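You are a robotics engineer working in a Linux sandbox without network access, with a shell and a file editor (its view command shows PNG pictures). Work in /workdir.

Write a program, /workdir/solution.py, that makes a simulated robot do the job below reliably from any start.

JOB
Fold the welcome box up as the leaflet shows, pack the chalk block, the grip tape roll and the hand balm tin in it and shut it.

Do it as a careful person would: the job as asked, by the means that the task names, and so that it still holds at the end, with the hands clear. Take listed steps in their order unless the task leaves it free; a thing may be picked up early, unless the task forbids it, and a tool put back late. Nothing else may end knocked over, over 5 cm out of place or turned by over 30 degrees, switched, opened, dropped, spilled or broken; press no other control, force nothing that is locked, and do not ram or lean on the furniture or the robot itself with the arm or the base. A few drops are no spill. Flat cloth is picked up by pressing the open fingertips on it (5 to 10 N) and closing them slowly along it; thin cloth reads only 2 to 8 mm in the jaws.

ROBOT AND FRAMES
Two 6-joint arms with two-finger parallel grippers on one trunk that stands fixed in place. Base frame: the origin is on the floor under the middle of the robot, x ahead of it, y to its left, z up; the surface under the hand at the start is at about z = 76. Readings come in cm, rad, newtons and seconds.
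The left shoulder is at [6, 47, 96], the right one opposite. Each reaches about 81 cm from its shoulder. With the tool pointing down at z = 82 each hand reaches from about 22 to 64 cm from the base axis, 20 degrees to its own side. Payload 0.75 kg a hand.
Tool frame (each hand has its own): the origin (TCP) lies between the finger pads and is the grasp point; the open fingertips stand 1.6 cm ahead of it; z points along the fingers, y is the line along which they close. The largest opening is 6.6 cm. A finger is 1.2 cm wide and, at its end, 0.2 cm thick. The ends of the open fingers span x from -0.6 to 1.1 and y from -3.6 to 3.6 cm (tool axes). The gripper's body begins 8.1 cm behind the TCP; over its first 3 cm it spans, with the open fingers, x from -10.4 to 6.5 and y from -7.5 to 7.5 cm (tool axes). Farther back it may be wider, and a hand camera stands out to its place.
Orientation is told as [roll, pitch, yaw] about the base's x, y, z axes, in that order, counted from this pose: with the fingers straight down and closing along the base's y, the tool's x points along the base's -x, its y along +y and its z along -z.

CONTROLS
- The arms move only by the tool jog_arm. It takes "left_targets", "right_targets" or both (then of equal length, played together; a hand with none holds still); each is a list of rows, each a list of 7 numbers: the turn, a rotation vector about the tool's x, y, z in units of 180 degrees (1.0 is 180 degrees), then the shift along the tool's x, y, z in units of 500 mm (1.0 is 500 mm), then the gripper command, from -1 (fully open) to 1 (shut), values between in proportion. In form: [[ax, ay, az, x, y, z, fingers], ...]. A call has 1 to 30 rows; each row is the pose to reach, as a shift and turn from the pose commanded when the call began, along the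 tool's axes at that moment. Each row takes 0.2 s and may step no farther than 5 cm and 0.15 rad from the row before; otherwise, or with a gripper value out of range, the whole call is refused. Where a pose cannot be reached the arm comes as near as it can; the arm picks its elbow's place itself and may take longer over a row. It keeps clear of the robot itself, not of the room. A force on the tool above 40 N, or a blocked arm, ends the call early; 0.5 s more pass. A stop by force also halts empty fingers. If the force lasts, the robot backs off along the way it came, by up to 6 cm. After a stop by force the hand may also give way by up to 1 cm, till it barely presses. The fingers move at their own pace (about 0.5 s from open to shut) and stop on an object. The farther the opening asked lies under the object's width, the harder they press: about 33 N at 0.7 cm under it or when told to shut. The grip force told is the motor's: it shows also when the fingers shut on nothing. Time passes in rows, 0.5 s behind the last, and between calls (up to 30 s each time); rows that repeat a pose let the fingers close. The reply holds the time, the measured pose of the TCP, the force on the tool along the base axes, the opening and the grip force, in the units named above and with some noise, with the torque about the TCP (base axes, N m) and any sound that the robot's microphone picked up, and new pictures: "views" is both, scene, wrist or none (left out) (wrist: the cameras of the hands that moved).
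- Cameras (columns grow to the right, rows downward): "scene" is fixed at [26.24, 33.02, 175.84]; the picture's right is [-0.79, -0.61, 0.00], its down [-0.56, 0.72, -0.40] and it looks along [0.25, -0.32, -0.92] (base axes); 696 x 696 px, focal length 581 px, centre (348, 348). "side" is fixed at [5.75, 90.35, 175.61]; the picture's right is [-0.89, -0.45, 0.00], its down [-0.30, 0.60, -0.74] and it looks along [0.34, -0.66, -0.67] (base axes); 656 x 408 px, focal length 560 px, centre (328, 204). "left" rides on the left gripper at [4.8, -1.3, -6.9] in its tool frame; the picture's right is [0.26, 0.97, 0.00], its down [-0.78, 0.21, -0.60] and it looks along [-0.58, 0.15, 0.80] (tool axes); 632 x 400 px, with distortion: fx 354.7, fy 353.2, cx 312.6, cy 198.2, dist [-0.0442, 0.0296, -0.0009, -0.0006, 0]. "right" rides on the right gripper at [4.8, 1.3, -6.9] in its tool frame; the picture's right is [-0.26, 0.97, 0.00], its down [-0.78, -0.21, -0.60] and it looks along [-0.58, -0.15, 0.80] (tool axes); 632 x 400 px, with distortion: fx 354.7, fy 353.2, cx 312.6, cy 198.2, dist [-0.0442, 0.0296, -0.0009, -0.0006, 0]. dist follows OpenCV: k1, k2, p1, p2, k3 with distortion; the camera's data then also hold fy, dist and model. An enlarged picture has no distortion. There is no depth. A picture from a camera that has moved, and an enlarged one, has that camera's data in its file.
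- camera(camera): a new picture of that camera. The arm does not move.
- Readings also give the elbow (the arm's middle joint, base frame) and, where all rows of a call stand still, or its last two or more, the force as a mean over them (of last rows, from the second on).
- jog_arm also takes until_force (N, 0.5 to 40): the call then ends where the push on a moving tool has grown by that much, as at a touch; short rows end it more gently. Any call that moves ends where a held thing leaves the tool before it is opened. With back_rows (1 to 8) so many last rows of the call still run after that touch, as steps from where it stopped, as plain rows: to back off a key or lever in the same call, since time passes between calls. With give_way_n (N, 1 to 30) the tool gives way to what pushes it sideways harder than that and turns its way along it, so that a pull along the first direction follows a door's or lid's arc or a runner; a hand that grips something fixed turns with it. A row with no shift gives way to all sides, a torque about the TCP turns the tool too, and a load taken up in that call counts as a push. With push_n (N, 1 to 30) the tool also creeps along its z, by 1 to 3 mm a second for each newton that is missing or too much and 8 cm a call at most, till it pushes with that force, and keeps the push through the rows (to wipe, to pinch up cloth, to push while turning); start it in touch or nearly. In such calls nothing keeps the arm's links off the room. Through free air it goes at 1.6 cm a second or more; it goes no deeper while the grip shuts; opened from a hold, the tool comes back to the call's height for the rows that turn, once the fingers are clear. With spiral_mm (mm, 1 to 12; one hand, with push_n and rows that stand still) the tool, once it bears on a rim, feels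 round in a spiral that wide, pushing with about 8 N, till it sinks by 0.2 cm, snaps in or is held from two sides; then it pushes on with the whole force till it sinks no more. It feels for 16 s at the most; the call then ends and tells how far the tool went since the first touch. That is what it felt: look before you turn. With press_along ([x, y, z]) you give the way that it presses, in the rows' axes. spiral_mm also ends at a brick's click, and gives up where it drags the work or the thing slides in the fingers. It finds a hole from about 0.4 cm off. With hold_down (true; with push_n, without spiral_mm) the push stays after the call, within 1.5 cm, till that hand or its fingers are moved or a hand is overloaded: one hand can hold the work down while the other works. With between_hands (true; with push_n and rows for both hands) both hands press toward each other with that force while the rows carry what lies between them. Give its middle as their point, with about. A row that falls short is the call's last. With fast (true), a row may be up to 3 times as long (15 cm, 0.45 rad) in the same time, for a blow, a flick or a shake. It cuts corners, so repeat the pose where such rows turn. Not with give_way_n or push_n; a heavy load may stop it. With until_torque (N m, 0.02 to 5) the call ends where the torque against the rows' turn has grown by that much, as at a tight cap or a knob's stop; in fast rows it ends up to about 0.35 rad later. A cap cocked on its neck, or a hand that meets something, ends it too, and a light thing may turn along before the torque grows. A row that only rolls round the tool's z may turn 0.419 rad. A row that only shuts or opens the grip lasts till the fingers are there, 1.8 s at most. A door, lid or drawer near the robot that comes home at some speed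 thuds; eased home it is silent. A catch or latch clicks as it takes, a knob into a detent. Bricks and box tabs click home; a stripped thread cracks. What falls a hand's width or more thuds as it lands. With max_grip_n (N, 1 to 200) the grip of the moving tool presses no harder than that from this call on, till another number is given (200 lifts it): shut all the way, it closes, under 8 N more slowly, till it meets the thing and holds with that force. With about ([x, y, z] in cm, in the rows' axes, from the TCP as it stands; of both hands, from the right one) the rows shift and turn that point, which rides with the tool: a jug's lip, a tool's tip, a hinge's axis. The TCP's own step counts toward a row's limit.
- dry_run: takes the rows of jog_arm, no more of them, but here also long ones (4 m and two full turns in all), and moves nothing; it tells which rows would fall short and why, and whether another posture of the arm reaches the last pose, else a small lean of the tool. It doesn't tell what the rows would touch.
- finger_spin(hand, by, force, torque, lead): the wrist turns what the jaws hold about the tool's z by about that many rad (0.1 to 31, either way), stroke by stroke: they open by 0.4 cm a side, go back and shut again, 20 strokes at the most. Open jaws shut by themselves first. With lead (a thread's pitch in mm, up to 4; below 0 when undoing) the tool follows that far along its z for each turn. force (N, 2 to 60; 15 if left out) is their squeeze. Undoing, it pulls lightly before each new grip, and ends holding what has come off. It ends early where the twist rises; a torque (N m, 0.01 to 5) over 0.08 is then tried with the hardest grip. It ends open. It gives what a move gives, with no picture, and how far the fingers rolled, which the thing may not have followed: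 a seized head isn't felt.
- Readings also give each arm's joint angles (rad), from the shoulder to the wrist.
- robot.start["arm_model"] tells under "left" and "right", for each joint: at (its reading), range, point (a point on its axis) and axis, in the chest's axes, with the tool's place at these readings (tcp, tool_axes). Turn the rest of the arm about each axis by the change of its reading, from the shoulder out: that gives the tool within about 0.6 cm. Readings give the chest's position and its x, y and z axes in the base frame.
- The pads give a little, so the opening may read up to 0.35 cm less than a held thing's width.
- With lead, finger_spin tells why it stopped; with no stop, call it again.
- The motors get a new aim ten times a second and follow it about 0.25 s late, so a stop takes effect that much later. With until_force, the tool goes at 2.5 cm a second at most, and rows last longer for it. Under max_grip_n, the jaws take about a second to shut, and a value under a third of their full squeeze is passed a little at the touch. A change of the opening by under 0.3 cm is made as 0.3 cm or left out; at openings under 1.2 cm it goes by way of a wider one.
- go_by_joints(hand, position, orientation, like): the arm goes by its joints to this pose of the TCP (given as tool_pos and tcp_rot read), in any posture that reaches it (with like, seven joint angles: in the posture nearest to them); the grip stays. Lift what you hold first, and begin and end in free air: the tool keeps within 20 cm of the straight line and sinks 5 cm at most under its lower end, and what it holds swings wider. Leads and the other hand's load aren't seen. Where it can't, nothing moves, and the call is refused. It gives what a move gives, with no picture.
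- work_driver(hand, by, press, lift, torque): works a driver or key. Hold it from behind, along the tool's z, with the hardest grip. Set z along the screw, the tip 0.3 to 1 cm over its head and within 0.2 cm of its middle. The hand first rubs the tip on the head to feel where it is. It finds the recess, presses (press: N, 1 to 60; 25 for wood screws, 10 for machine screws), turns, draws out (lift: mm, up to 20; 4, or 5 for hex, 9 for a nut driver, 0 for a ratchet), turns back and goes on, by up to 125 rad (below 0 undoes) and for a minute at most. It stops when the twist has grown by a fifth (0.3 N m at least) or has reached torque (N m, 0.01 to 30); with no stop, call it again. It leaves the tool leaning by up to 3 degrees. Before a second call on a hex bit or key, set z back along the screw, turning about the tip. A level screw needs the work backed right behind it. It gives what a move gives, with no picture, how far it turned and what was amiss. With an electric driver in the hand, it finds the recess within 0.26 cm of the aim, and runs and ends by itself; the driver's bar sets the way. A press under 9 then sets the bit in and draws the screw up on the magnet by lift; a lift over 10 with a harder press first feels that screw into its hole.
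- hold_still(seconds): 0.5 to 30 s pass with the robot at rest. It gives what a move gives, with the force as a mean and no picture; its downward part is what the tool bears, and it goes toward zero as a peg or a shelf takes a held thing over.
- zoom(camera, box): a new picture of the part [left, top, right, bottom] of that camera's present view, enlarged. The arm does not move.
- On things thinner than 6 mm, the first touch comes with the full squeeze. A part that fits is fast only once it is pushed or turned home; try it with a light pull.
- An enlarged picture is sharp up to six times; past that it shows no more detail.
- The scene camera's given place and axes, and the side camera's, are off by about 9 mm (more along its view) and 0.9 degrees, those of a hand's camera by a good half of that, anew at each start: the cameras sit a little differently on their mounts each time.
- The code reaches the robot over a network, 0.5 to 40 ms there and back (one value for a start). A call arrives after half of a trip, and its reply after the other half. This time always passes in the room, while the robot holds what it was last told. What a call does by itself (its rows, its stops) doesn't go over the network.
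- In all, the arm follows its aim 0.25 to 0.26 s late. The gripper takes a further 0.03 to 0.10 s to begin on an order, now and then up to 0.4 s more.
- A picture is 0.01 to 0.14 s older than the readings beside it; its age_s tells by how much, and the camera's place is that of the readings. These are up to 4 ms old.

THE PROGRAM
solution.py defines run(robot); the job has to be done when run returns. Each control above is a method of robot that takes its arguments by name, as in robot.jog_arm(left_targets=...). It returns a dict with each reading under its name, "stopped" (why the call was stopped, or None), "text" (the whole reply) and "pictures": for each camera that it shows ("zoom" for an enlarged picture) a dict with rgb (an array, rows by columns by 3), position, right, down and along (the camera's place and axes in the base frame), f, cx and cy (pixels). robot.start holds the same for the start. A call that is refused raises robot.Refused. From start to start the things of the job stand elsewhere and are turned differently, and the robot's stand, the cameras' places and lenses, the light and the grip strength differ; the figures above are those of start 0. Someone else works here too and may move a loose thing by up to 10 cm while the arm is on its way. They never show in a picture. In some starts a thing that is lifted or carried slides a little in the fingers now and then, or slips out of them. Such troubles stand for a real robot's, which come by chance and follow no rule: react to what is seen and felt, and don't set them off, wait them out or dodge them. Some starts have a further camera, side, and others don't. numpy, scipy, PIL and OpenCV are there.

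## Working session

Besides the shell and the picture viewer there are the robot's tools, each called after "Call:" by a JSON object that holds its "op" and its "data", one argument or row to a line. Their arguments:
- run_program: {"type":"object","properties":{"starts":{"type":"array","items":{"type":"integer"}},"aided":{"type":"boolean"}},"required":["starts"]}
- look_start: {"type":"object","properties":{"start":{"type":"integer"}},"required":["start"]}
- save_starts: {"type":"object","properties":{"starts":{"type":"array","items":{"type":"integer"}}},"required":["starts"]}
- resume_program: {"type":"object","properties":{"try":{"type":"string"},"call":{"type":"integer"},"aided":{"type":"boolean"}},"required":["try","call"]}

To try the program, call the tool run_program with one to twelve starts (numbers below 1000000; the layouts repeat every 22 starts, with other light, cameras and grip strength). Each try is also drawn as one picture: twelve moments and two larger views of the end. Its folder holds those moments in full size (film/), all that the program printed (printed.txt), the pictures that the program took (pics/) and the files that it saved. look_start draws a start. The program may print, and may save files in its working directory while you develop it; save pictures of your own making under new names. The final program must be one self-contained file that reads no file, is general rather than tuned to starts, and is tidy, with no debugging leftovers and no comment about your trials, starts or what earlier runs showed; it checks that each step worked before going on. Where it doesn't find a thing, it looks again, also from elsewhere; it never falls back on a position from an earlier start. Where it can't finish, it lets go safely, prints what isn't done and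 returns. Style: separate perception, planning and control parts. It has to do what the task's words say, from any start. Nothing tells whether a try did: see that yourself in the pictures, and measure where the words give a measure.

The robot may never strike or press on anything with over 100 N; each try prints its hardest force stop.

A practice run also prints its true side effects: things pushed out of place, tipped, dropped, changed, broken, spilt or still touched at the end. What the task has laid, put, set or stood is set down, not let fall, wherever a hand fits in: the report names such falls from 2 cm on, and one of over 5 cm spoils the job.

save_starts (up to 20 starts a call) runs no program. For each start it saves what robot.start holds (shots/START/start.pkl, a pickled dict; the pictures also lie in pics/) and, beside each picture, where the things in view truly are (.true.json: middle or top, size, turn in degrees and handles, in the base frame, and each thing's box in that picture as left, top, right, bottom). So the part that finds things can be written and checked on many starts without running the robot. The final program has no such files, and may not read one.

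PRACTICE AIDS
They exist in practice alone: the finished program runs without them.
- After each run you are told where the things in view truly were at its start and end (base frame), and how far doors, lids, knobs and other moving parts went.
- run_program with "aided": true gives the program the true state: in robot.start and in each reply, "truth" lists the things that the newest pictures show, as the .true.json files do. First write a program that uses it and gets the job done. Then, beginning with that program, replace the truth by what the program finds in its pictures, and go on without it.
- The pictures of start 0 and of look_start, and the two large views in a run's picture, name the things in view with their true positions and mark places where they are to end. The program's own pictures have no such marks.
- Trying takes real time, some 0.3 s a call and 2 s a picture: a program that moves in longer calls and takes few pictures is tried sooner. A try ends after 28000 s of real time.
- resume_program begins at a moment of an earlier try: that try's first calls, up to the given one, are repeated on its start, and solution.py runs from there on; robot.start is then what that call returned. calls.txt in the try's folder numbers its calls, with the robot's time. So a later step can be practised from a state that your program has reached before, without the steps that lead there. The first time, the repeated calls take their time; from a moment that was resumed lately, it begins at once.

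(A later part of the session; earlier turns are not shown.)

```bash
cd /workdir; cat c_plan.py
```

```text
# ----------------------------------------------------------------------------------------------
# Planning
# ----------------------------------------------------------------------------------------------

class Step:
    """A pose of the fingertips, with the opening asked for and the force that they are to push with."""

    def __init__(self, tip, axes, opening=None, force=(0.0, 0.0, 0.0)):
        self.tip, self.axes, self.opening, self.force = np.array(tip, float), axes, opening, np.array(force, float)

    def shifted(self, shift, opening=None):
        return Step(self.tip + shift, self.axes, self.opening if opening is None else opening)

    def turned(self, pivot, axis, degrees):
        rotation = about(axis, degrees)
        return Step(pivot + rotation @ (self.tip - pivot), rotation @ self.axes, self.opening, self.force)

    def using(self, opening=None, force=None):
        return Step(self.tip, self.axes, self.opening if opening is None else opening,
                    self.force if force is None else force)


def ease(model, steps):
    """How far the arm stays from its limits (rad) along the steps; below 0 where it can't follow them."""
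    least, q = np.inf, None
    for step in steps:
        q = model.joints(step.tip, step.axes, q)
        least = min(least, model.margin(q))
        if least < 0:
            break
    return least


def easiest(model, plans):
    """Of choices, each with its steps, the first that leaves the arm room to spare, or else the most room."""
    merits = {choice: min(ease(model, steps), 0.3) for choice, steps in plans.items()}
    best = max(merits, key=merits.get)
    if merits[best] < 0:
        raise Trouble('the %s arm cannot reach' % model.hand)
    return best


def view_from(model, target, twist, distance, lean=0.0, roll=0.0, lowest=TABLE + 9):
    """A pose from which the hand's camera sees the target past its fingers; twist 0 looks away from the shoulder."""
    outward = unit((target - model.shoulder) * [1, 1, 0])
    axes = about(UP, atan2d(outward[1], outward[0]) + twist) @ about([1, 0, 0], roll) @ about([0, 1, 0], lean) @ DOWN
    sight = axes @ model.mount[1] @ unit([0.0, -0.15, 1.0])
    tip = target - distance * sight + axes @ (TIP - model.mount[0])
    tip = np.maximum(tip, [30, -np.inf, max(lowest, TABLE + 9)])
    for _ in range(40):
        if ease(model, [Step(tip, axes)]) > 0.1:
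            return Step(tip, axes, OPEN)
        tip = tip - unit((tip - model.shoulder) * [1, 1, 0])
    return None


def slide_route(clutter, box, goal, shoulder):
    """Places of the box on a way to about the goal, on which it keeps off the clutter as well as it can."""
    def apart(point):
        return np.square(TableMap.PLACES - point[:2]).sum(2)

    yaws = box.yaw + wrap(goal.yaw - box.yaw) * np.clip(np.linspace(-0.2, 1.1, 16), 0, 1)
    costs, too_far = [1e4 * apart(box.origin)], 20 * np.maximum(np.sqrt(apart(shoulder)) - 53, 0) ** 2
    for yaw in yaws:
        shape = cv2.blur(TableMap.stamp(box.moved(0, 0, yaw)).astype('f4'), (7, 7))
        reached = costs[-1]
        for axis in (0, 1):
            reached = np.min([np.roll(reached, step, axis) + 0.5 * step ** 2 for step in range(-8, 9)], 0)
        costs.append(reached + too_far + 0.5 * cv2.filter2D(clutter, -1, shape, borderType=cv2.BORDER_REPLICATE))
    route, pull = [goal], 40.0
    for cost, yaw in zip(costs[::-1], yaws[::-1]):
        cell = np.unravel_index((cost + pull * apart(route[-1].origin)).argmin(), cost.shape)
        route.append(box.moved(*TableMap.PLACES[cell], yaw))
        pull = 0.5 / TableMap.CELL ** 2
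    return route[:0:-1]


class Jaws:
    """Poses of jaws that close across a crease; the hand faces either way along it and may lean that way."""

    def __init__(self, box, name, facing, lean=0.0, along=0.0):
        pivot, self.axis, self.out = box.crease(name)
        self.pivot, self.rise = pivot + along * self.axis, np.cross(self.axis, self.out)
        self.facing, self.lean = facing, lean

    def towards(self, angle):
        """The way that the flap points when it is bent by this angle."""
        return self.out * cosd(angle) + self.rise * sind(angle)

    def middle(self, out, up, angle, opening, force=(0, 0, 0)):
        """The jaws, parallel to a flap at this angle, with the middle between the tips here."""
        tip = self.pivot + out * self.out + up * self.rise + 0.57 * abs(sind(self.lean)) * self.towards(angle)
        axes = axes_from(-self.towards(angle), self.facing * self.axis) @ about([0, 1, 0], self.lean)
        return Step(tip, axes, opening, force)

    def inner(self, out, up, angle, gap, opening=None, force=(0, 0, 0)):
        """The same with the inner fingertip here and the outer one a gap away."""
        step = self.middle(out, up, angle, gap if opening is None else opening, force)
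        step.tip += gap / 2 * self.towards(angle - 90)
        return step


LEVEL = 90 - atan2d(CARD, OPEN)
STEEPEST, FIRM, LIGHT = 43.0, 15.0, 8.0


class Flap:
    """A flap seen along its crease."""

    def __init__(self, name, width):
        self.name, self.width = name, width

    def point(self, angle, radius=None, outside=0.0):
        """How far out from the crease and up a point of the flap is: its edge, unless a radius is given."""
        along = heading(angle)[:2]
        return (self.width if radius is None else radius) * along + outside * np.array([along[1], -along[0]])


SHAPES = {name: Flap(name, width) for name, width in (
    ('left side', 4.31), ('right side', 4.31), ('left wing', 3.51), ('right wing', 3.51), ('flap', 3.46), ('top', 4.75),
    ('front', 4.46))}


def pinch(jaws, flap, start, overhang=0.0, top=57.0):
    """The jaws squeeze a flat flap between its edge and the card behind the crease, and roll over the inner tip.
    Returns the steps down to the card, and the steps of the stroke by the flap's angle."""
    out, deep = flap.point(start)
    behind, low = OPEN - 0.15 - out - overhang, CARD / 2
    push, inner, stroke = -FIRM * (UP + 0.25 * jaws.out), -behind - 0.45, {}
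    for angle in np.arange(start, top + 1, 3.0):
        out, up = flap.point(angle) + (behind, 0)
        gap = math.sqrt(out ** 2 + up ** 2 - deep ** 2)
        roll = atan2d(up, out) - atan2d(deep, gap)
        stroke[angle] = jaws.inner(inner - 0.01 * (angle - start), low + 0.2 * sind(roll), LEVEL + 0.3 + roll, gap, force=push)
    return [jaws.inner(inner + 0.8, low + 1.5, LEVEL - 1.5, OPEN), jaws.inner(inner + 0.7, low + 0.2, LEVEL - 1.5, OPEN),
            jaws.inner(inner, low + 0.17, LEVEL - 1.5, OPEN), jaws.inner(inner, low, LEVEL - 0.5, OPEN, force=push / 2),
            jaws.inner(inner, low, LEVEL, OPEN, force=push)], stroke


def sweep(jaws, flap, start, top):
    """The inner tip stays on the card behind the crease while the outer finger bends a raised flap on.
    Returns the steps down to the card, and the steps of the stroke by the flap's angle."""
    def face(angle, radius=None):
        return flap.point(angle, radius, CARD / 2) - (0, CARD / 2)

    def rolled(angle, deep):
        """The roll at which the outer tip reaches so far past the flap's edge."""
        out, up = face(angle) + (anchor, 0)
        on_edge = atan2d(up, out) - math.degrees(math.asin(min(deep / math.hypot(out, up), 1)))
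        if on_edge + 90 < angle or math.hypot(out, up) < deep:
            return atan2d(up - deep * sind(angle), out - deep * cosd(angle))
        return on_edge

    out, up = face(start)
    deep, stroke = min(0.62 * flap.width, up), {}
    anchor = min(math.sqrt((OPEN - 0.45) ** 2 + deep ** 2 - up ** 2) - out, flap.width + 0.3)
    for angle in np.linspace(start, min(top, 146), math.ceil((min(top, 146) - start) / 4) + 1):
        out, up = face(angle) + (anchor, 0)
        rolling = rolled(angle, deep)
        roll = min(max(rolling, min(angle - 68, rolled(angle, 0.42 * flap.width))), STEEPEST)
        gap = room = out * cosd(roll) + up * sind(roll)
        if roll + 90 < angle:
            gap = (out * sind(angle) - up * cosd(angle)) / sind(angle - roll)
        if gap < 1.3 or room < 0.25 or (rolling > STEEPEST and angle - roll < 62):
            break
        wedged = np.clip((70 - angle + roll) / 30, 0, 1)
        press = FIRM - 3 * (1 - wedged)
        stroke[angle] = jaws.inner(-anchor, CARD / 2 + 0.2 * sind(roll), 90 + roll, gap, gap - 0.5 * wedged, -press * UP)
        if len(stroke) == 1:
            down = jaws.inner(-anchor, CARD / 2, 90 + roll, OPEN, force=-press * UP)
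        reached, outer = angle, gap * heading(roll)[:2] - (anchor, 0)
    if 137 < reached < top - 10:
        radius = min((outer - face(reached, 0)) @ heading(reached)[:2], flap.width - 0.8)
        for angle in np.linspace(reached, top, math.ceil((top - reached) / 3) + 1)[1:]:
            share = min((angle - reached) / 15, 1)
            inner = np.array([-anchor - share * (flap.width + 1.2 - anchor), 0.1 + 0.6 * share])
            across = face(angle, radius) - inner
            stroke[angle] = jaws.inner(inner[0], inner[1] + CARD / 2, 90 + atan2d(across[1], across[0]), norm(across),
                                       force=-min(20 / radius, FIRM) * UP)
    return [down.shifted(-5.5 * down.axes[:, 2]), down.shifted(0.3 * UP), down], stroke


def holding_up(jaws, start):
    """The inner tip stays on the base, leaning back out of the inner wall's way, while the outer finger stands the
    front wall up. Returns the steps down to the card, and those of the stroke."""
    def corner(angle):
        return SHAPES['front'].point(angle, None, CARD / 2) - (0, CARD / 2)

    anchor, steps = OPEN - 0.3 - corner(start)[0], []
    for angle, roll in np.linspace((start, 0), (85, 40), 12):
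        gap = (corner(angle) + (anchor, 0)) @ heading(roll)[:2]
        steps.append(jaws.inner(-anchor, CARD / 2 + 0.2 * sind(roll), 90 + roll, gap, gap - 0.3 * (roll < 20), -13 * UP))
    down = jaws.inner(-anchor, CARD / 2 + 0.1, 92, OPEN)
    return [down.shifted(5.5 * UP), down.shifted(0.3 * UP), down.using(force=-13 * UP)], steps


def prodding(point, push, axes, force=0.0):
    """The shut fingertips touch a point of a surface, with whichever corner leads in the way of the push."""
    return Step(point - push * (np.abs(push @ axes)[:2] @ (0.58, 0.2)), axes, 0, force * push)


def rolled_wall(box, angle):
    """The box with its front wall upright and the inner wall turned so far over."""
    return box.bent({'front': 90, 'top': min(angle, 90), 'inner': max(angle - 90, 0)})


def pressing_over(box, roll, lean):
    """Shut fingertips press the inner wall down over the ears, near its edge."""
    axes = box.axes @ about([1, 0, 0], roll) @ about([0, 1, 0], -lean) @ about(UP, 90) @ DOWN
    steps = []
    for angle in np.linspace(50, 128, 9):
        wall = rolled_wall(box, angle)
        steps.append(prodding(wall.on('inner', -4.5, -15.75, 0), wall.placing('inner')[0][:, 2], axes,
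                              np.interp(angle, [80, 100, 115, 128], [0, 6, 6, 3])))
    return steps


def squeezing(box, jaws):
    """The inner fingertip takes the inner wall on down while the outer finger closes in on the front wall."""
    steps = []
    for angle in np.linspace(128, 180, 10):
        tip = rolled_wall(box, angle).on('inner', 0, -15.1, 0) - jaws.pivot
        gap = CARD / 2 - tip @ jaws.out + np.interp(angle, [128, 140], [0.5, 0])
        steps.append(jaws.inner(tip @ jaws.out, tip[2], 90, gap))
    return [steps[0].shifted(4 * UP, steps[0].opening + 1), steps[0].shifted(0.5 * UP)], steps


def towing(route, name, facing):
    """The jaws shut on an upright wall and take the box along the route."""
    held = [Jaws(box, name, facing).middle(0, 1.2, 90, 0) for box in route]
    around = Jaws(route[0], name, facing).middle(2.15 * cosd(route[0].angles[name]), 1.4, 90, 5.0)
    return [around.shifted(5 * UP), around], held, [held[-1].using(3.0), held[-1].shifted(5 * UP, 3.0)]


def ear_sweep(box, name, facing, start, top):
    """One tip stays on the base beside the side wall while the other finger carries an ear round towards it.
    Returns the steps down to the card, and the steps of the stroke by the ear's angle."""
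    pivot, axis, out = box.crease(name)
    hinge = pivot + 1.9 * axis * np.sign(axis[2])
    inward = unit(np.cross(axis, out) * [1, 1, 0])
    anchor, lean, half_width = np.array([-4.2, 2.1]), 6.0, 1.2

    def pose(finger, force):
        way = unit(finger - anchor)
        across, gap = way[0] * out + way[1] * inward, norm(finger - anchor) + 4.1 * sind(lean)
        closing = across * cosd(lean) + UP * sind(lean)
        tip = (hinge + anchor[0] * out + anchor[1] * inward) * [1, 1, 0] + (TABLE + CARD) * UP + gap / 2 * closing
        return Step(tip, axes_from(across * sind(lean) - UP * cosd(lean), facing * np.cross(UP, across)), gap, force)

    def finger_at(angle, clear):
        along, normal = np.array([cosd(angle), sind(angle)]), np.array([sind(angle), -cosd(angle)])
        for radius in np.arange(3.4, 0.5, -0.05):
            finger = radius * along
            for _ in range(3):
                finger = radius * along + (CARD / 2 + clear + half_width * abs(unit(finger - anchor) @ along)) * normal
            if norm(finger - anchor) < OPEN - 0.45:
                break
        return finger

    down = pose(finger_at(start, 0.6), (0, 0, 0))
    stroke = {angle: pose(finger_at(angle, 0), -LIGHT * UP) for angle in np.linspace(start, top, math.ceil((top - start) / 5) + 1)}
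    stroke = {angle: step for angle, step in stroke.items() if step.opening > 1.3}
    return [down.shifted(-5.5 * down.axes[:, 2]), down.shifted(0.3 * UP), down.using(force=-LIGHT * UP)], stroke
```

```bash
cd /workdir; cat d_hand.py e_job.py
```

```text
# ----------------------------------------------------------------------------------------------
# Control: moving one arm
# ----------------------------------------------------------------------------------------------

class Hand:
    """Moves the fingertips along steps, leading each joint by its sag, its dead band and its load."""

    def __init__(self, robot, name):
        self.robot, self.name, self.reply = robot, name, robot.start
        self.model = ArmModel(name, robot.start)
        self.q = self.model.read_joints(self.reply)
        self.aim, self.band, self.force, self.opening = None, np.zeros(6), np.zeros(3), OPEN

    @property
    def gap(self):
        return self.reply[self.name + '_grip_width']

    @property
    def squeeze(self):
        return self.reply[self.name + '_gripper_force']

    @property
    def meant(self):
        return Step(*self.model.tip(self.q), self.opening, self.force)

    @property
    def actual(self):
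        return Step(*self.model.tip(self.model.read_joints(self.reply)), self.opening)

    @property
    def lag(self):
        return self.actual.tip - self.meant.tip

    def adopt(self, aim):
        """The robot now aims at this pose, and is where its readings say."""
        self.aim, self.q, self.force = aim, self.model.read_joints(self.reply), np.zeros(3)
        sag, band = self.model.slack(self.q)
        aimed = self.model.nominal_joints(*aim, near=self.q)
        self.band = np.zeros(6) if aimed is None else np.clip((aimed - self.q - sag) / band, -1, 1)

    def place_by_joints(self, tcp, axes):
        """Goes to a pose as the readings tell it, which also settles where the robot aims."""
        orientation = Rotation.from_matrix(axes @ DOWN).as_euler('xyz')
        self.reply = self.robot.go_by_joints(hand=self.name, position=tcp.tolist(), orientation=orientation.tolist())
        self.adopt((tcp, axes))

    def rows(self, steps, pace):
        """For each row: the pose to aim at, the opening, and the joints, dead bands and force that go with it."""
        model, rows = self.model, []
        last, q, band, force = self.meant, self.q, self.band, self.force
        for step in steps:
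            twist = turn_vector(last.axes.T @ step.axes)
            count = math.ceil(max(norm(step.tip - last.tip) / pace, norm(twist) / min(0.11, 0.02 + pace / 10),
                                  norm(step.force - last.force) / 6, 1e-3))
            opening = last.opening if step.opening is None else step.opening
            for share in np.arange(1, count + 1) / count:
                new = model.joints(last.tip + share * (step.tip - last.tip), last.axes @ turn(share * twist), q)
                if new is None:
                    raise Trouble('the %s arm cannot reach' % self.name)
                push = last.force + share * (step.force - last.force)
                sag, width = model.slack(new)
                lead = model.wind_up(new, push)
                swung = np.clip(band + (new - q + 0.1 * (lead - model.wind_up(new, force))) / 4e-4, -1, 1)
                if np.abs((swung - band) * width).max() > 0.012:
                    aim = q + model.slack(q)[0] + width * swung + model.wind_up(q, force)
                    rows.append((model.nominal(aim), rows[-1][1] if rows else self.opening, q, swung, force))
                q, band, force = new, swung, push
                rows.append((model.nominal(q + sag + width * band + lead), opening, q, band, force))
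            last = step.using(opening)
        return rows

    def follow(self, steps, pace=1.0, wait=0, **options):
        """Plays the steps, about so many cm a row, then waits so many rows; tells whether nothing stopped them."""
        rows = self.rows(steps, pace)
        rows += rows[-1:] * wait
        for first in range(0, len(rows), 30):
            batch, (tcp, axes) = rows[first:first + 30], self.aim
            targets = [[*(turn_vector(axes.T @ to_axes) / np.pi).tolist(), *((to - tcp) @ axes / 50).tolist(),
                        float(np.clip(1 - 2 * opening / OPEN, -1, 1))] for (to, to_axes), opening, *_ in batch]
            self.reply = self.robot.jog_arm(**{self.name + '_targets': targets}, views='none', **options)
            self.aim, self.opening, self.q, self.band, self.force = batch[-1]
            if self.reply['stopped']:
                self.opening = self.opening if self.squeeze > 10 else self.gap
                self.adopt(self.model.read_pose(self.reply))
                return False
        return True

    def grip(self, opening, wait=3, **options):
        return self.follow([self.meant.using(opening)], wait=wait, **options)

    def let_go(self, opening, distance=6.0):
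        """Eases off, opens, and draws the fingers out along their length, even if a stop comes between."""
        here = self.actual
        eased = here.shifted((0.2 + abs(here.axes[2, 1]) * (opening - self.gap) / 2) * UP)
        for _ in range(4):
            if self.follow([eased, eased.using(opening)], wait=1) and self.follow(
                    [eased.shifted(-distance * here.axes[:, 2], opening)], pace=1.5):
                return
        raise Trouble('the %s hand is stuck' % self.name)

    def way_to(self, goal, height):
        """Steps up to a height, across with the wrist turning the way that its joints allow, and down to the goal."""
        start = self.meant.using(force=np.zeros(3))
        end = self.model.joints(goal.tip, goal.axes)
        if end is None:
            raise Trouble('the %s arm cannot reach' % self.name)
        first, last = start.tip + UP * max(height - start.tip[2], 0), goal.tip + UP * max(height - goal.tip[2], 0)
        steps = [Step(first, start.axes)]
        count = math.ceil(max(np.abs(end - self.q).max() / 0.3, norm(last - first) / 10, 1))
        for share in np.arange(1, count + 1) / count:
            tip, axes = self.model.tip(self.q + share * (end - self.q))
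            tip[2] = first[2] + share * (last[2] - first[2])
            steps.append(Step(tip, axes, goal.opening))
        for step in steps:
            for _ in range(20):
                if ease(self.model, [step]) < 0:
                    step.tip -= 0.5 * unit((step.tip - self.model.shoulder) * [1, 1, 0])
        return steps + [goal]

    def travel(self, goal, height=TABLE + 9, **options):
        return self.follow(self.way_to(goal, height), pace=3.5, **options)


# ----------------------------------------------------------------------------------------------
# Control: the job
# ----------------------------------------------------------------------------------------------

class Job:
    def __init__(self, robot):
        self.robot = robot
        self.left, self.right = Hand(robot, 'left'), Hand(robot, 'right')
        self.tracker = self.clutter = None

    @property
    def box(self):
        return self.tracker.box

    def park(self, *hands):
        for hand in hands:
            side = hand.model.side
            hand.place_by_joints(np.array([25.0, -72 * side, 106]), about(UP, -45 * side) @ DOWN)

    def view(self, camera, reply=None):
        return self.tracker.view_of(camera, self.robot.camera(camera=camera)['pictures'][camera], reply)

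    def look(self, hand, pose=None):
        """Takes a picture with a hand's camera, from a pose if one is given; tells whether the box was made out."""
        if pose is not None:
            hand.travel(pose, max(self.box.height + 3, TABLE + 9), wait=1)
        return self.tracker.observe(self.view(hand.name, hand.reply))

    def inspect(self, target):
        """Looks at a point of the box, from ever other places, until the box is made out."""
        hand = self.left
        poses = [view_from(hand.model, target, twist, 26, 10, lowest=self.box.height + 3) for twist in (0, -80, 80, -40, 40)]
        if not any(self.look(hand, pose) for pose in poses if pose):
            raise Trouble('the box is not made out')

    def survey(self):
        self.park(self.left, self.right)
        self.tracker = Tracker({'left': self.left.model, 'right': self.right.model}, Box(45, 20, 0))
        view = self.view('scene')
        self.tracker.expect(TableMap(view, view.given).find(self.box, np.arange(-180, 180, 4.0)))
        self.tracker.observe(view)
        self.clutter = TableMap(view, self.tracker.pose_of(view)).clutter(self.box)

    def calibrate(self, hand, target, views):
        for twist, lean, roll in views:
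            pose = view_from(hand.model, target, twist, 24, lean, roll, self.box.height + 3)
            if pose:
                self.look(hand, pose)

    def tow(self, name, goal):
        hand = self.left
        route = [self.box] + slide_route(self.clutter, self.box, goal, hand.model.shoulder)
        plans = {facing: towing(route, name, facing) for facing in (1, -1)}
        setting, held, leaving = plans[easiest(hand.model, {facing: plan[1] for facing, plan in plans.items()})]
        hand.travel(setting[0], self.box.height + 2)
        hand.follow(setting[1:], pace=1.5)
        hand.follow(held[:1], wait=3, max_grip_n=20)
        hand.follow(held[1:], pace=1.5)
        hand.follow(leaving[:1], wait=2)
        hand.follow(leaving[1:], pace=2)
        self.tracker.expect(route[-1], 1.5, stirred=2.0)
        self.inspect(self.box.at(0, 3))

    def jaws_for(self, flap):
        """The jaws, facing and leaning the way in which the arm folds a flap most easily."""
        stances = [Jaws(self.box, flap.name, facing, lean) for lean in (0, -12, 12, -24, 24) for facing in (1, -1)]
        return easiest(self.left.model, {jaws: sweep(jaws, flap, 26, 138)[1].values() for jaws in stances})

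    def stroke(self, setting, stroke, pinching=False, dwell=0):
        """Sets a tip down, bends a flap, and comes back as far as the flap springs back."""
        hand, steps = self.left, list(stroke.values())
        hand.travel(setting[0], self.box.height + 2)
        if pinching:
            whole = (hand.follow(setting[1:], pace=0.4, wait=1) and hand.grip(0, wait=5, max_grip_n=8)
                     and hand.follow([step.using(0) for step in steps]))
        else:
            whole = (hand.follow(setting[1:2], pace=1.5) and hand.follow(setting[2:] + steps[:1], pace=0.5, wait=2, max_grip_n=8)
                     and hand.follow([step for angle, step in stroke.items() if angle < 100] or steps[:1], pace=0.5)
                     and hand.follow([step for angle, step in stroke.items() if angle >= 100] or steps[-1:], pace=0.5, wait=1,
                                     max_grip_n=20))
        self.note('bent to %.0f' % max(stroke))
        if whole:
            if dwell:
                self.robot.hold_still(seconds=dwell); self.note('dwelt')
            back = [step.using(force=step.force / 3) for angle, step in stroke.items() if angle > 0.55 * max(stroke) - 12]
            hand.follow(back[::-2])
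        hand.let_go(min(hand.gap + 0.8, OPEN))

    def fold_flap(self, name, least, top):
        flap = SHAPES[name]
        for _ in range(9):
            rest = self.box.angles[name]
            if rest >= least:
                return
            jaws = self.jaws_for(flap)
            if rest < 8:
                overhang = max(4.75 * cosd(self.box.angles['top']), 0) if name == 'front' else 0.0
                self.stroke(*pinch(jaws, flap, max(rest, 0), overhang), pinching=True)
            else:
                self.stroke(*sweep(jaws, flap, rest, top))
            self.tracker.expect(self.box, 1.0, [((name,), 0, 110)] + [(('top', 'inner'), 20, 55)] * (name == 'front'), 1.0)
            self.inspect(jaws.pivot - 3 * jaws.out)
        raise Trouble('the %s does not stay up' % name)

    def roll_over(self):
        left, right, box = self.left, self.right, self.box
        jaws = Jaws(box, 'front', 1, 20, -4.5)
        setting, holding = holding_up(jaws, box.angles['front'])
        plans = {(roll, lean): pressing_over(box, roll, lean) for roll in range(10, 45, 5) for lean in (25, 32)}
        choice = easiest(right.model, plans); pressing = plans[choice]; print(choice, ease(right.model, pressing))
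        around, squeeze = squeezing(box, jaws)
        right.travel(pressing[0].shifted(-9 * pressing[0].axes[:, 2]), TABLE + 18)
        left.travel(setting[0], box.height + 2)
        left.follow(setting[1:2], pace=1.5)
        left.follow(setting[2:] + holding[:1], pace=0.5, wait=2, max_grip_n=8)
        left.follow(holding, pace=0.5, wait=1)
        self.note('held')
        for step in pressing:
            right.follow([step], pace=0.5, wait=1)
            self.note('pressing')
        if right.lag[2] > 1.2:
            raise Trouble('jam')
        left.let_go(OPEN, 5)
        self.note('let go')
        left.follow(around[:1], pace=1.5)
        left.follow(around[1:], wait=1, max_grip_n=200)
        for step in squeeze[:4]:
            left.follow([step], pace=0.4, wait=1)
            self.note('squeezing')
        right.follow([pressing[-1].shifted(-12 * pressing[-1].axes[:, 2])], pace=1.5)
        for step in squeeze[4:]:
            left.follow([step], pace=0.4, wait=1)
            self.note('squeezing')
        left.grip(0, wait=4)
        self.note('squeezed')
        left.let_go(2.5)
        self.note('left')

    def fold_ear(self, name, least):
        hand = self.left
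        for _ in range(3):
            plans = {facing: ear_sweep(self.box, name, facing, self.box.angles[name], 145) for facing in (1, -1)}
            self.stroke(*plans[easiest(hand.model, {facing: plan[1].values() for facing, plan in plans.items()})])
            self.tracker.expect(self.box, 1.0, [((name,), 0, 110)], 2.0)
            self.inspect(self.box.crease(name)[0])
            if self.box.angles[name] >= least:
                return
        raise Trouble('the %s does not stay in' % name)

    def note(self, what):
        pass
```

```bash
cd /workdir; cat dev.py e.py mk.py; cat b_see.py
```

```text
# ---------------- development harness ----------------
import pickle, base64, zlib
np.set_printoptions(precision=2, suppress=True, linewidth=200)
TRUE = {'left side': 'left side', 'right side': 'right side', 'front wall': 'front', 'wall top': 'top', 'inner wall': 'inner',
        'back wall': 'back', 'lid': 'lid', 'lid flap': 'flap', 'left lid wing': 'left wing', 'right lid wing': 'right wing'}
SHORT = {n: (''.join(w[0] for w in n.split()) if ' ' in n else n) for n in FLAPS}
import builtins
LOG = open('log.txt', 'w')
def print(*a, **k): builtins.print(*a, file=LOG, flush=True, **k)
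class Spy:
    def __init__(s, robot, n=0):
        s.t = 0; s.gaps = {}; s.r, s.start, s.Refused, s.n, s.last, s.log = robot, robot.start, robot.Refused, n, robot.start, []
    def __getattr__(s, k):
        f = getattr(s.r, k)
        def call(**kw):
            r = s.last = f(**kw); s.n += 1; s.t = r.get('t', s.t)
            if 'left_grip_width' in r: s.gaps = {a: b for a, b in r.items() if a not in ('pictures', 'truth', 'text')}
            for l in r['text'].split('\n'):
                if not l.startswith(('t:', 'left_', 'right_', 'chest', 'left joints allow', 'right joints allow', 'stops so far')) and l.strip() and k not in ('camera', 'zoom'): print('  >>', s.n, l[:220])
            return r
        return call
def true_angles(r):
    return {TRUE.get(t['name'][12:], t['name'][12:]): t['now'] for t in r.get('truth', []) if 'now' in t and t['name'].startswith('welcome')}
def fmt(a): return ' '.join('%s=%.0f' % (SHORT[k], v) for k, v in a.items() if abs(v) > 1.5)
KEEP = [True]
_observe = Tracker.observe
def observe(self, view):
    self.drawing = None; camera = view.camera
    if KEEP[0]: pickle.dump((self.state, self.cover, self.strayed, self.loose, SPY.last, {h: m.__dict__ for h, m in self.models.items()}, SPY.gaps), open('o%03d.pkl' % SPY.n, 'wb'))
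    ok = _observe(self, view); im = view.rgb[:, :, ::-1].copy(); r = SPY.last
    if self.drawing:
        for u, s, m in zip(*self.drawing[:3]):
            if s: cv2.circle(im, (int(u[0] + .5), int(u[1] + .5)), 1, (0, 255, 0) if m else (0, 0, 255), -1)
    cv2.imwrite('k%03d.jpg' % SPY.n, im)
    tb = [t for t in r.get('truth', []) if t['name'] == 'welcome box']
    print('%d t%.0f see %s %s %s' % (SPY.n, SPY.t, camera, 'ok' if ok else 'FAIL', np.sum(list(self.support.values()), 0)), self.state[self.POSE].round(1),
          ' '.join('%s=%.0f%s' % (SHORT[k], v, '?' if self.doubt(k) > 3 else '') for k, v in self.box.angles.items() if abs(v) > 1.5),
          *(['| true', tb[0]['centre'][:2], tb[0]['yaw'], 'tilt%s' % tb[0]['tilt'] if tb[0]['tilt'] else ''] if tb else []), fmt(true_angles(r)))
    return ok
Tracker.observe = observe
_follow = Hand.follow
VERBOSE = [True]
def follow(self, steps, pace=1.0, wait=0, **o):
    ok = _follow(self, steps, pace, wait, **o); r = self.reply
    SPY.log.append((self.name, self.q, self.band, self.force, self.aim, self.model.read_joints(r), r[self.name + '_wrist_force'], r[self.name + '_moment']))
    if VERBOSE[0] and pace < 3: print('   %d %s lag' % (SPY.n, self.name[0]), self.lag, 'F', r[self.name + '_wrist_force'], 'w', self.gap, 'gf', self.squeeze)
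    return ok
Hand.follow = follow
def note(self, what, cam='left'):
    r = SPY.camera(camera=cam); cv2.imwrite('k%03d.jpg' % SPY.n, r['pictures'][cam]['rgb'][:, :, ::-1].copy())
    tb = [t for t in r.get('truth', []) if t['name'] == 'welcome box']
    print('%d note %s' % (SPY.n, what), *([tb[0]['centre'], tb[0]['yaw'], tb[0]['tilt']] if tb else []), fmt(true_angles(r)))
Job.note = note
def overview(job, what='', rad=20):
    c = SPY.start['pictures']['scene'] if 'scene' in SPY.start.get('pictures', {}) else job.scene0
    X = job.box.at(0, 2, 3); P = picture_pose(c); l = (X - P[0]) @ P[1]; u = l[:2] / l[2] * c['f'] + c['cx']; k = c['f'] * rad / norm(X - c['position'])
    r = SPY.zoom(camera='scene', box=[int(max(0, u[0] - k)), int(max(0, u[1] - k)), int(min(696, u[0] + k)), int(min(696, u[1] + k))])
    cv2.imwrite('k%03d.jpg' % SPY.n, r['pictures']['zoom']['rgb'][:, :, ::-1].copy())
    print('%d over %s' % (SPY.n, what), fmt(true_angles(r)))
def save(job, tag):
    keep = [(o, o.robot) for o in (job, job.left, job.right)]
    for o, _ in keep: o.robot = None
    reps = job.left.reply, job.right.reply
    for h in (job.left, job.right): h.reply = {k: v for k, v in h.reply.items() if k not in ('pictures', 'truth')}
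    job.tracker.drawing = None
    def plain(o): return {k: v for k, v in o.__dict__.items() if k not in ('model', 'models', 'left', 'right', 'tracker', 'robot')}
    pickle.dump([plain(o) for o in (job, job.left, job.right, job.left.model, job.right.model, job.tracker)], open('s%03d.pkl' % SPY.n, 'wb'))
    for o, r in keep: o.robot = r
    job.left.reply, job.right.reply = reps
    if tag: print('== SAVED', SPY.n, tag)
def begin(robot):
    global SPY
    SPY = Spy(robot, globals().get('RESUME_AT', 0))
    if 'RESUME' not in globals():
        job = Job(SPY); job.scene0 = {k: v for k, v in robot.start['pictures']['scene'].items() if k != 'rgb'}; return job
    objs = [c.__new__(c) for c in (Job, Hand, Hand, ArmModel, ArmModel, Tracker)]
    for o, d in zip(objs, pickle.loads(zlib.decompress(base64.b64decode(RESUME)))): o.__dict__.update(d)
    job, l, r, lm, rm, tr = objs
    job.left, job.right, job.tracker, l.model, r.model, tr.models = l, r, tr, lm, rm, {'left': lm, 'right': rm}
    job.robot = l.robot = r.robot = SPY
    return job
def run(robot):
    job = begin(robot)
    try: trial(job)
    except Exception:
        import traceback; print(traceback.format_exc()[-900:])
    finally: pickle.dump(SPY.log, open('log.pkl', 'wb'))
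def probe(job, jaws, n, tag=''):
    hand = job.left; a, m = hand.actual, hand.meant
    r = SPY.camera(camera='left'); cv2.imwrite('k%03d.jpg' % SPY.n, r['pictures']['left']['rgb'][:, :, ::-1].copy())
    t = [t for t in r['truth'] if t['name'] == 'welcome box']; c = np.array(t[0]['centre']) if t else np.zeros(3)
    if not hasattr(jaws, 'c0'): jaws.c0 = c
    y = a.axes[:, 1] * np.sign(a.axes[:, 1] @ jaws.out); A = a.tip - y * hand.gap / 2 - jaws.pivot; B = a.tip + y * hand.gap / 2 - jaws.pivot
    print('  %d %s A %.2f %.2f B %.2f %.2f tl %.1f w %.2f/%.2f gf %.1f Fz %.0f box %.1f' % (SPY.n, tag, A @ jaws.out, A[2] + .15, B @ jaws.out, B[2] + .15,
          np.degrees(turn_vector(a.axes @ m.axes.T) @ jaws.axis), hand.gap, hand.opening, hand.squeeze, hand.reply['left_wrist_force'][2], (c - jaws.c0) @ jaws.out), fmt({k: v for k, v in true_angles(r).items() if k in n}))

def truth_box(job):
    """the true box in the estimate's frame (dev only)"""
    ang, tb = {}, None
    for cam in ('scene', 'left'):
        r = SPY.camera(camera=cam); ang.update(true_angles(r))
        tb = next((t for t in r.get('truth', []) if t['name'] == 'welcome box'), tb)
    return Box(tb['centre'][0] + 0.8, tb['centre'][1], tb['yaw'], {**job.box.angles, **ang})
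def resync(job):
    for h in (job.left, job.right):
        h.reply = SPY.start; h.opening = OPEN; h.place_by_joints(*h.model.read_pose(SPY.start))
    job.tracker.expect(truth_box(job), 0.5, stirred=1.0); job.inspect(job.box.at(0, -3))
_inspect = Job.inspect
def inspect(self, *a, **k):
    _inspect(self, *a, **k); save(self, None)
Job.inspect = inspect
def once(job, name, top, dwell):
    flap = SHAPES[name]; jaws = job.jaws_for(flap)
    job.stroke(*sweep(jaws, flap, job.box.angles[name], top), dwell=dwell)
    job.tracker.expect(job.box, 1.0, [((name,), 0, 110)], 1.0); job.inspect(jaws.pivot - 3 * jaws.out)
def trial(job):
    job.tracker.loose = []
    once(job, 'right side', 146, 30)
    once(job, 'left side', 146, 8)
    once(job, 'left side', 146, 30)
    once(job, 'right side', 146, 0)
import sys, base64, zlib
parts = ['a_geo.py', 'b_see.py', 'c_plan.py', 'd_hand.py', 'e_job.py']
s = '\n'.join(open(p).read() for p in parts)
if sys.argv[1:] != ['final']:
    s += open('dev.py').read() + '\n\n' + open('e.py').read()
    if len(sys.argv) > 2:
        s += '\nRESUME_AT = %s\nRESUME = %r\n' % (sys.argv[-1], base64.b64encode(zlib.compress(open('%s/s%03d.pkl' % (sys.argv[1], int(sys.argv[2])), 'rb').read())).decode())
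open('solution.py', 'w').write(s); compile(s, 'solution.py', 'exec')

# ----------------------------------------------------------------------------------------------
# Perception
# ----------------------------------------------------------------------------------------------

BLUE = 0.16


def sample(image, pixels, outside=0):
    return cv2.remap(image, pixels[..., 0].astype('f4'), pixels[..., 1].astype('f4'), cv2.INTER_LINEAR,
                     borderMode=cv2.BORDER_CONSTANT, borderValue=outside)


def fill(mask, corners):
    cv2.fillPoly(mask, [np.round(np.asarray(corners) * 16).astype(np.int32)], 1, shift=4)
    return mask


class View:
    """A picture freed of distortion, with its blueness: blue less red, as it is and as a share of the two."""

    def __init__(self, picture):
        self.focal = np.array([picture['f'], picture.get('fy', picture['f'])])
        self.centre = np.array([picture['cx'], picture['cy']])
        self.given = picture_pose(picture)
        lens = np.vstack([np.c_[np.diag(self.focal), self.centre], [0, 0, 1]]), picture.get('dist', np.zeros(5))
        self.rgb = cv2.undistort(picture['rgb'], *lens)
        self.hidden = (cv2.undistort(np.full(self.rgb.shape[:2], 255, np.uint8), *lens) < 250).astype(np.uint8)
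        smooth = cv2.GaussianBlur(self.rgb.astype('f4'), (0, 0), 0.7)
        self.excess = smooth[..., 2] - smooth[..., 0]
        self.blue = self.excess / (smooth[..., 2] + smooth[..., 0] + 12)
        rows, columns = np.indices(self.hidden.shape)
        self.rays = np.dstack([(np.dstack([columns, rows]) - self.centre) / self.focal, np.ones(rows.shape)])

    def project(self, pose, points):
        local = (points - pose[0]) @ pose[1]
        return local[..., :2] / np.maximum(local[..., 2:], 0.1) * self.focal + self.centre

    def hide_fingers(self, pose, tool, opening):
        mask = np.zeros_like(self.hidden)
        corners = [(-0.35, 0, 1.65), (0.9, 0, 1.65), (-0.35, 0.25, 1.65), (0.9, 0.25, 1.65),
                   (-1.6, 0, -5.8), (2.2, 0, -5.8), (-1.6, 3.2, -5.8), (2.2, 3.2, -5.8)]
        for side in (-1, 1):
            points = np.array([(x, side * (opening / 2 + y), z) for x, y, z in corners]) @ tool[1].T + tool[0]
            fill(mask, cv2.convexHull(self.project(pose, points).astype('f4')))
        self.hidden |= cv2.dilate(mask, np.ones((9, 9), np.uint8))


def borders(name):
    """A panel's borders: the two ends, the way out of the panel, and whether the card is cut there."""
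    outline = np.array(PANELS[name][3], float)
    creases = [PANELS[flap][1:3] for flap in FLAPS if name in (flap, PANELS[flap][0])]
    for a, b in zip(outline, np.roll(outline, -1, 0)):
        middle, way = (a + b) / 2, unit([b[1] - a[1], a[0] - b[0]])
        way = -way if within(outline, middle[None] + 0.02 * way)[0] else way
        yield a, b, way, not any(abs(way @ out) > 0.99 and abs((middle - at) @ out) < 0.1 for at, out in creases)


def facets(name):
    """A panel's surfaces: corners, normal, and whether it is printed blue."""
    outline = PANELS[name][3]
    faces = [([(x, y, z) for x, y in outline], (0, 0, up), True) for z, up in ((0, -1), (CARD, 1))]
    faces += [([(*a, 0), (*b, 0), (*b, CARD), (*a, CARD)], (*way, 0), not cut) for a, b, way, cut in borders(name)]
    return [(np.array(corners, float), np.array(normal, float), printed) for corners, normal, printed in faces]


def border_points(name, step=0.4):
    """Rows of x, y, the way out of the panel, and whether the card is cut there."""
    rows = []
    for a, b, way, cut in borders(name):
        count = int((norm(b - a) - 0.4) / step) + 1 if norm(b - a) > 0.6 else 0
        rows += [(*((a + b) / 2 + unit(b - a) * step * (i - (count - 1) / 2)), *way, cut) for i in range(count)]
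    return np.array(rows)


FACETS = {name: facets(name) for name in PANELS}
BORDER_POINTS = {name: border_points(name) for name in PANELS}


def in_front(corners, nearest=1.0):
    """The part of a polygon, given in a camera's frame, that lies before the camera."""
    kept = []
    for a, b in zip(corners, np.roll(corners, -1, 0)):
        if a[2] >= nearest:
            kept.append(a)
        if (a[2] >= nearest) != (b[2] >= nearest):
            kept.append(a + (b - a) * (nearest - a[2]) / (b[2] - a[2]))
    return np.array(kept)


def paint(view, pose, box, names, canvas=None):
    """Draws panels over a canvas that holds, for each pixel, one over its depth and whether it is blue."""
    nearness, blue = [layer.copy() for layer in canvas] if canvas else np.zeros((2, *view.hidden.shape), 'f4')
    size = np.array(view.hidden.shape[::-1])
    for name in names:
        axes, shift = box.placing(name)
        axes, shift = pose[1].T @ axes, (shift - pose[0]) @ pose[1]
        for corners, normal, printed in FACETS[name]:
            corners, normal = corners @ axes.T + shift, axes @ normal
            offset = corners[0] @ normal
            corners = in_front(corners) if corners[:, 2].min() < 1 else corners
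            if offset > -1e-3 or len(corners) < 3:
                continue
            pixels = corners[:, :2] / corners[:, 2:] * view.focal + view.centre
            low, high = np.clip([pixels.min(0), pixels.max(0) + 2], 0, size).astype(int)
            if (high > low).all():
                part = slice(low[1], high[1]), slice(low[0], high[0])
                near = np.clip(view.rays[part] @ normal / offset, 1 / corners[:, 2].max(), 1 / corners[:, 2].min())
                drawn = (fill(np.zeros(near.shape, np.uint8), pixels - low) > 0) & (near > nearness[part])
                nearness[part][drawn], blue[part][drawn] = near[drawn], printed
    return nearness, blue


class Outline:
    """The points of the box's borders at which a camera should see blue end."""

    def __init__(self, view, pose, box, names):
        owners, flat, ways, senses = [], [], [], []
        for name in names:
            points, way, cut = np.split(BORDER_POINTS[name], [2, 4], 1)
            axes, shift = box.placing(name)
            eye = (pose[0] - shift) @ axes
            cut, end_shows, near = cut[:, 0] > 0, ((eye[:2] - points) * way).sum(1) > 0, CARD * (eye[2] > CARD / 2)
            for chosen, level, sense in ((cut | ~end_shows, near, 1), (~cut & end_shows, CARD - near, 1),
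                                         (cut & end_shows, CARD - near, -1)):
                owners += [name] * chosen.sum()
                senses += [sense * (1 if near else -1)] * chosen.sum()
                flat.append(np.c_[points[chosen], np.full(chosen.sum(), level)])
                ways.append(np.c_[way[chosen], np.zeros(chosen.sum())])
        self.names, self.flat = np.array(owners), np.vstack(flat)
        self.alongs = np.cross(np.vstack(ways), UP) * np.array(senses)[:, None]
        points, pixels, normals = self.drawn(view, pose, box)
        nearness, blue = paint(view, pose, box, PANELS)
        track = pixels[:, None] + np.array([-3.5, -1.8, 1.6, 2.4])[:, None] * normals[:, None]
        blue, depth = sample(blue, track), (points - pose[0]) @ pose[1][:, 2]
        keep = ((blue[:, :2] > 0.6).all(1) & (blue[:, 2:] < 0.4).all(1) & (depth > 3)
                & (sample(nearness, pixels[:, None])[:, 0] * (depth - 0.6) < 1))
        self.names, self.flat, self.alongs = self.names[keep], self.flat[keep], self.alongs[keep]

    def drawn(self, view, pose, box):
        """The points, their pixels and the ways in the picture in which the blue ends."""
        points, alongs = np.zeros_like(self.flat), np.zeros_like(self.flat)
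        for name in set(self.names):
            mine, (axes, shift) = self.names == name, box.placing(name)
            points[mine], alongs[mine] = self.flat[mine] @ axes.T + shift, self.alongs[mine] @ axes.T
        pixels = view.project(pose, points)
        along = view.project(pose, points + 0.02 * alongs) - pixels
        return points, pixels, np.c_[along[:, 1], -along[:, 0]] / (np.linalg.norm(along, axis=1, keepdims=True) + 1e-9)


def blue_ends(view, pixels, normals, radii):
    """How far along its normal from each pixel the blue ends, and whether it does within the radius."""
    steps = np.arange(-math.ceil(radii.max()) - 3, math.ceil(radii.max()) + 3.1, 0.5)
    track = pixels[:, None] + steps[None, :, None] * normals[:, None]
    excess, share, blocked = sample(view.excess, track), sample(view.blue, track), sample(view.hidden, track, 1) > 0
    fall, places = excess[:, 4:-8] - excess[:, 8:-4], steps[6:-6]
    likely = ((share[:, :-12] > BLUE) & (share[:, 10:-2] < 0.08) & ~blocked[:, :-12] & ~blocked[:, 12:]
              & (np.abs(places) <= radii[:, None]) & (fall > 3))
    strength = fall / np.maximum(excess[:, :-12] - excess[:, 10:-2], 6)
    score = likely * np.minimum(strength, 1) * np.exp(-(places / radii[:, None]) ** 2)
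    rows, best = np.arange(len(pixels))[:, None], score.argmax(1)[:, None]
    near = np.clip(best + np.arange(-5, 6), 0, len(places) - 1)
    weights = np.maximum(fall[rows, near] - 0.5 * fall[rows, near].max(1, keepdims=True), 0) + 1e-6
    return (places[near] * weights).sum(1) / weights.sum(1), score.max(1) > 0


def likeliest_bend(view, pose, box, choices):
    """Of several settings of the same creases, the one whose drawing is most like the picture."""
    moving = carried_by(choices[0])
    evidence = np.clip((view.blue - 0.08) / 0.1, -1, 1) * (1 - view.hidden)
    rest = paint(view, pose, box, [name for name in PANELS if name not in moving])
    return max(choices, key=lambda angles: (paint(view, pose, box.bent(angles), moving, rest)[1] * evidence).sum())


class TableMap:
    """A picture laid onto the table top as a grid."""

    CELL, CORNER, SHAPE = 0.5, np.array([10.0, -45.0]), (170, 250)
    PLACES = np.stack(np.indices(SHAPE), -1) * CELL + CORNER

    def __init__(self, view, pose, height=TABLE):
        self.eye = pose[0]
        pixels = view.project(pose, np.dstack([self.PLACES, np.full(self.SHAPE, height)]))
        self.rgb, self.seen = sample(view.rgb, pixels).astype('f4'), sample(view.hidden, pixels, 1) == 0
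        self.blue = sample(view.blue, pixels) * self.seen

    @classmethod
    def stamp(cls, box, eye=None):
        """The cells round a box's origin that it covers, from above or as seen from an eye."""
        shape = np.zeros((131, 131), np.uint8)
        for name, (_, _, _, outline) in PANELS.items():
            corners = np.array([box.on(name, x, y) for x, y in outline])
            if eye is not None:
                corners = eye + (corners - eye) * (eye[2] - TABLE) / np.maximum(eye[2] - corners[:, 2:], 2)
            fill(shape, ((corners - box.origin)[:, :2] / cls.CELL + 65)[:, ::-1])
        return shape

    def clutter(self, box):
        """From 0 to 1, how unlike the table round the box each cell looks."""
        tint = cv2.GaussianBlur(np.log(self.rgb + 8), (0, 0), 1)
        tint = np.dstack([tint[..., 0] - tint[..., 1], tint[..., 2] - tint[..., 1], 0.08 * tint[..., 1]])
        away = np.linalg.norm(self.PLACES - box.origin[:2], axis=2)
        card = cv2.dilate(((self.blue > BLUE) & (away < 33)).astype(np.uint8), np.ones((7, 7), np.uint8)) > 0
        unlike = np.linalg.norm(tint - np.median(tint[self.seen & ~card & (away < 22)], 0), axis=2)
        return np.where(self.seen, np.clip(unlike / 0.04 - 1, 0, 1) * ~card, 0.2).astype('f4')

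    def find(self, box, turns, spread=np.inf):
        """The box, turned by one of these angles and shifted by about so much, that best explains the blue."""
        evidence = (self.blue > BLUE).astype('f4') - (self.blue < -0.06)
        strayed = 10 * (np.linalg.norm(self.PLACES - box.origin[:2], axis=2) / spread) ** 2
        best = -np.inf, box
        for yaw in box.yaw + np.asarray(turns):
            shape = self.stamp(box.moved(*box.origin[:2], yaw), self.eye)
            rim = cv2.dilate(shape, np.ones((7, 7), np.uint8)) - shape
            score = cv2.filter2D(evidence, -1, shape.astype('f4') - rim, borderType=cv2.BORDER_CONSTANT) - strayed
            cell = np.unravel_index(score.argmax(), score.shape)
            if score[cell] > best[0]:
                best = score[cell], box.moved(*self.PLACES[cell], yaw)
        return best[1]


class Tracker:
    """One estimate, with its covariance, of the cameras' and the arms' errors and of the box."""

    PARTS = {'left': slice(0, 18), 'right': slice(18, 36), 'scene': slice(36, 42)}
    POSE, ANGLES, SIZE = slice(42, 45), slice(45, 45 + len(FLAPS)), 45 + len(FLAPS)

    def __init__(self, models, box):
        self.models = models
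        joints, mount = [0.03, 0.02, 0.02, 0.06, 0.04, 0.04], [0.45] * 3 + [0.007] * 3
        spread = (joints + [0.01, 0.01, 0.3, 0.005, 0.005, 1e-4] + mount + joints + [0.5, 0.5, 0.3, 0.005, 0.005, 0.01]
                  + mount + [0.9] * 3 + [0.015] * 3 + [2.0, 2.0, 4.0] + [0.05] * len(FLAPS))
        self.state, self.cover = self.holding(np.zeros(self.SIZE), box), np.diag(np.square(spread))
        self.support, self.strayed, self.loose = {}, 0.0, []

    @property
    def box(self):
        return self.box_of(self.state)

    def box_of(self, state):
        return Box(*state[self.POSE], dict(zip(FLAPS, state[self.ANGLES])))

    def holding(self, state, box):
        return np.r_[state[:self.POSE.start], box.origin[:2], box.yaw, [box.angles[name] for name in FLAPS]]

    def doubt(self, name):
        i = self.ANGLES.start + FLAPS.index(name)
        return math.sqrt(self.cover[i, i])

    def expect(self, box, shift=0.0, loose=(), stirred=0.0):
        """The box should now be like this, give or take a shift and a little at each crease. Each loose entry
        names creases that bend together, and the least and the most that they may stand at."""
        self.state, self.strayed = self.holding(self.state, box), math.hypot(self.strayed, shift)
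        self.loose += [entry for entry in loose if entry not in self.loose]
        unknown = [name for names, _, _ in loose for name in names]
        more = [10 if name in unknown else stirred if box.angles[name] > 3 else stirred / 5 for name in FLAPS]
        self.cover += np.diag(np.square([0.0] * self.POSE.start + [shift, shift, 3 * shift] + more))

    def view_of(self, camera, picture, reply=None):
        """A picture, ready for use, with the joints at which a hand's camera took it."""
        view = View(picture)
        view.camera, view.joints = camera, None
        if camera in self.models:
            view.joints = self.models[camera].picture_joints(picture, reply)
            view.hide_fingers(self.pose_of(view), self.models[camera].tool(view.joints), reply[camera + '_grip_width'])
        return view

    def pose_of(self, view, state=None):
        """Where the camera truly stood; a longer state ends with a wobble of this one picture."""
        state = self.state if state is None else state
        error = state[self.PARTS[view.camera]]
        if view.joints is None:
            place, axes = view.given[0] + error[:3], turn(error[3:]) @ view.given[1]
        else:
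            place, axes = self.models[view.camera].camera(view.joints, error)
        wobble = state[self.SIZE:] if len(state) > self.SIZE else np.zeros(6)
        return place + wobble[:3], turn(wobble[3:]) @ axes

    def slopes(self, view, state, names, points, normals):
        """How far each point moves along its normal in the picture for a change of each part of the state."""
        box, pose = self.box_of(state), self.pose_of(view, state)
        local = (points - pose[0]) @ pose[1]
        depth = np.maximum(local[:, 2:], 0.1)
        pull = np.c_[normals, -(normals * local[:, :2]).sum(1, keepdims=True) / depth] * view.focal[0] / depth
        pull = pull @ pose[1].T
        by_camera = -np.c_[pull, np.cross(points - pose[0], pull)]
        slopes = np.zeros((len(points), self.SIZE + 6))
        slopes[:, self.SIZE:] = by_camera
        for i in range(self.PARTS[view.camera].start, self.PARTS[view.camera].stop):
            place, axes = self.pose_of(view, state + 1e-4 * (np.arange(len(state)) == i))
            small = axes @ pose[1].T
            slopes[:, i] = by_camera @ np.r_[place - pose[0], small[2, 1], small[0, 2], small[1, 0]] / 1e-4
        slopes[:, self.POSE] = np.c_[pull[:, :2], np.radians(np.cross(points - box.origin, pull)[:, 2])]
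        for i, flap in enumerate(FLAPS, self.ANGLES.start):
            carried = np.isin(names, carried_by([flap]))
            pivot, axis, _ = box.crease(flap)
            slopes[carried, i] = np.radians(np.cross(points[carried] - pivot, pull[carried]) @ axis)
        return slopes

    def fit(self, view, guess, names, radii):
        """Draws the estimate, from a guess, onto these panels' borders, seeking them within ever fewer pixels."""
        prior, state = np.r_[guess[:self.SIZE], np.zeros(6)], np.r_[guess, np.zeros(6)][:self.SIZE + 6]
        prior[:self.POSE.start] = self.state[:self.POSE.start]
        cover = np.diag(np.r_[np.zeros(self.SIZE), [0.03 ** 2] * 3, [0.0015 ** 2] * 3])
        cover[:self.SIZE, :self.SIZE] = self.cover
        known = np.linalg.inv(cover)
        for i, widest in enumerate(radii):
            pose, box = self.pose_of(view, state), self.box_of(state)
            if i % 2 == 0:
                outline = Outline(view, pose, box, names)
            if not len(outline.names):
                return state, self.cover, {}
            points, pixels, normals = outline.drawn(view, pose, box)
            slopes = self.slopes(view, state, outline.names, points, normals)
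            radius = np.minimum(3 + 3 * np.sqrt(((slopes @ cover) * slopes).sum(1)), widest)
            offsets, found = blue_ends(view, pixels, normals, radius)
            scale, change = np.maximum(radius / 5, 0.7), np.zeros(len(state))
            for _ in range(5):
                weights = found / (4 * (scale ** 2 + (offsets - slopes @ change) ** 2))
                system = known + slopes.T @ (slopes * weights[:, None])
                change = np.linalg.solve(system, slopes.T @ (weights * offsets) - known @ (state - prior))
            state = state + change
        shown = (sample(view.hidden, np.stack([pixels - 4 * normals, pixels + 4 * normals], 1), 1) == 0).all(1)
        met = shown & found & (np.abs(offsets - slopes @ change) < 1.5)
        self.drawing = pixels, shown, met
        return state, np.linalg.inv(system)[:self.SIZE, :self.SIZE], {
            name: np.array([met[outline.names == name].sum(), shown[outline.names == name].sum()]) for name in PANELS}

    def observe(self, view):
        """Takes a picture in if the estimate can be made to explain it, loose creases included; tells whether."""
        guess, radii = self.state, (45, 32, 22, 14, 9, 6, 4, 3)
        if self.strayed > 0.7:
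            turns = np.arange(-1, 1.01, 0.1) * 9 * self.strayed
            guess = self.holding(guess, TableMap(view, self.pose_of(view)).find(self.box, turns, self.strayed))
        if self.loose:
            moving = carried_by([name for names, _, _ in self.loose for name in names])
            guess, radii = self.fit(view, guess, [name for name in PANELS if name not in moving], radii)[0], radii[4:]
            ranges = [np.arange(least, most + 1, 2.5 * len(self.loose) / len(names)) for names, least, most in self.loose]
            choices = [{name: angle for (names, _, _), angle in zip(self.loose, angles) for name in names}
                       for angles in itertools.product(*ranges)]
            box = self.box_of(guess)
            guess[:self.SIZE] = self.holding(guess, box.bent(likeliest_bend(view, self.pose_of(view, guess), box, choices)))
        state, cover, self.support = self.fit(view, guess, list(PANELS), radii)
        if not self.borne_out(PANELS, 30) or not all(self.borne_out(carried_by(names), 6) for names, _, _ in self.loose):
            return False
        self.state, self.cover, self.strayed, self.loose = state[:self.SIZE], cover, 0.0, []
        for hand, model in self.models.items():
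            model.error = self.state[self.PARTS[hand]].copy()
        return True

    def borne_out(self, names, least):
        """Whether the last picture showed these panels' borders where the estimate has them."""
        met, shown = sum((self.support.get(name, 0) for name in names), np.zeros(2))
        return met >= max(least, 0.55 * shown)
```

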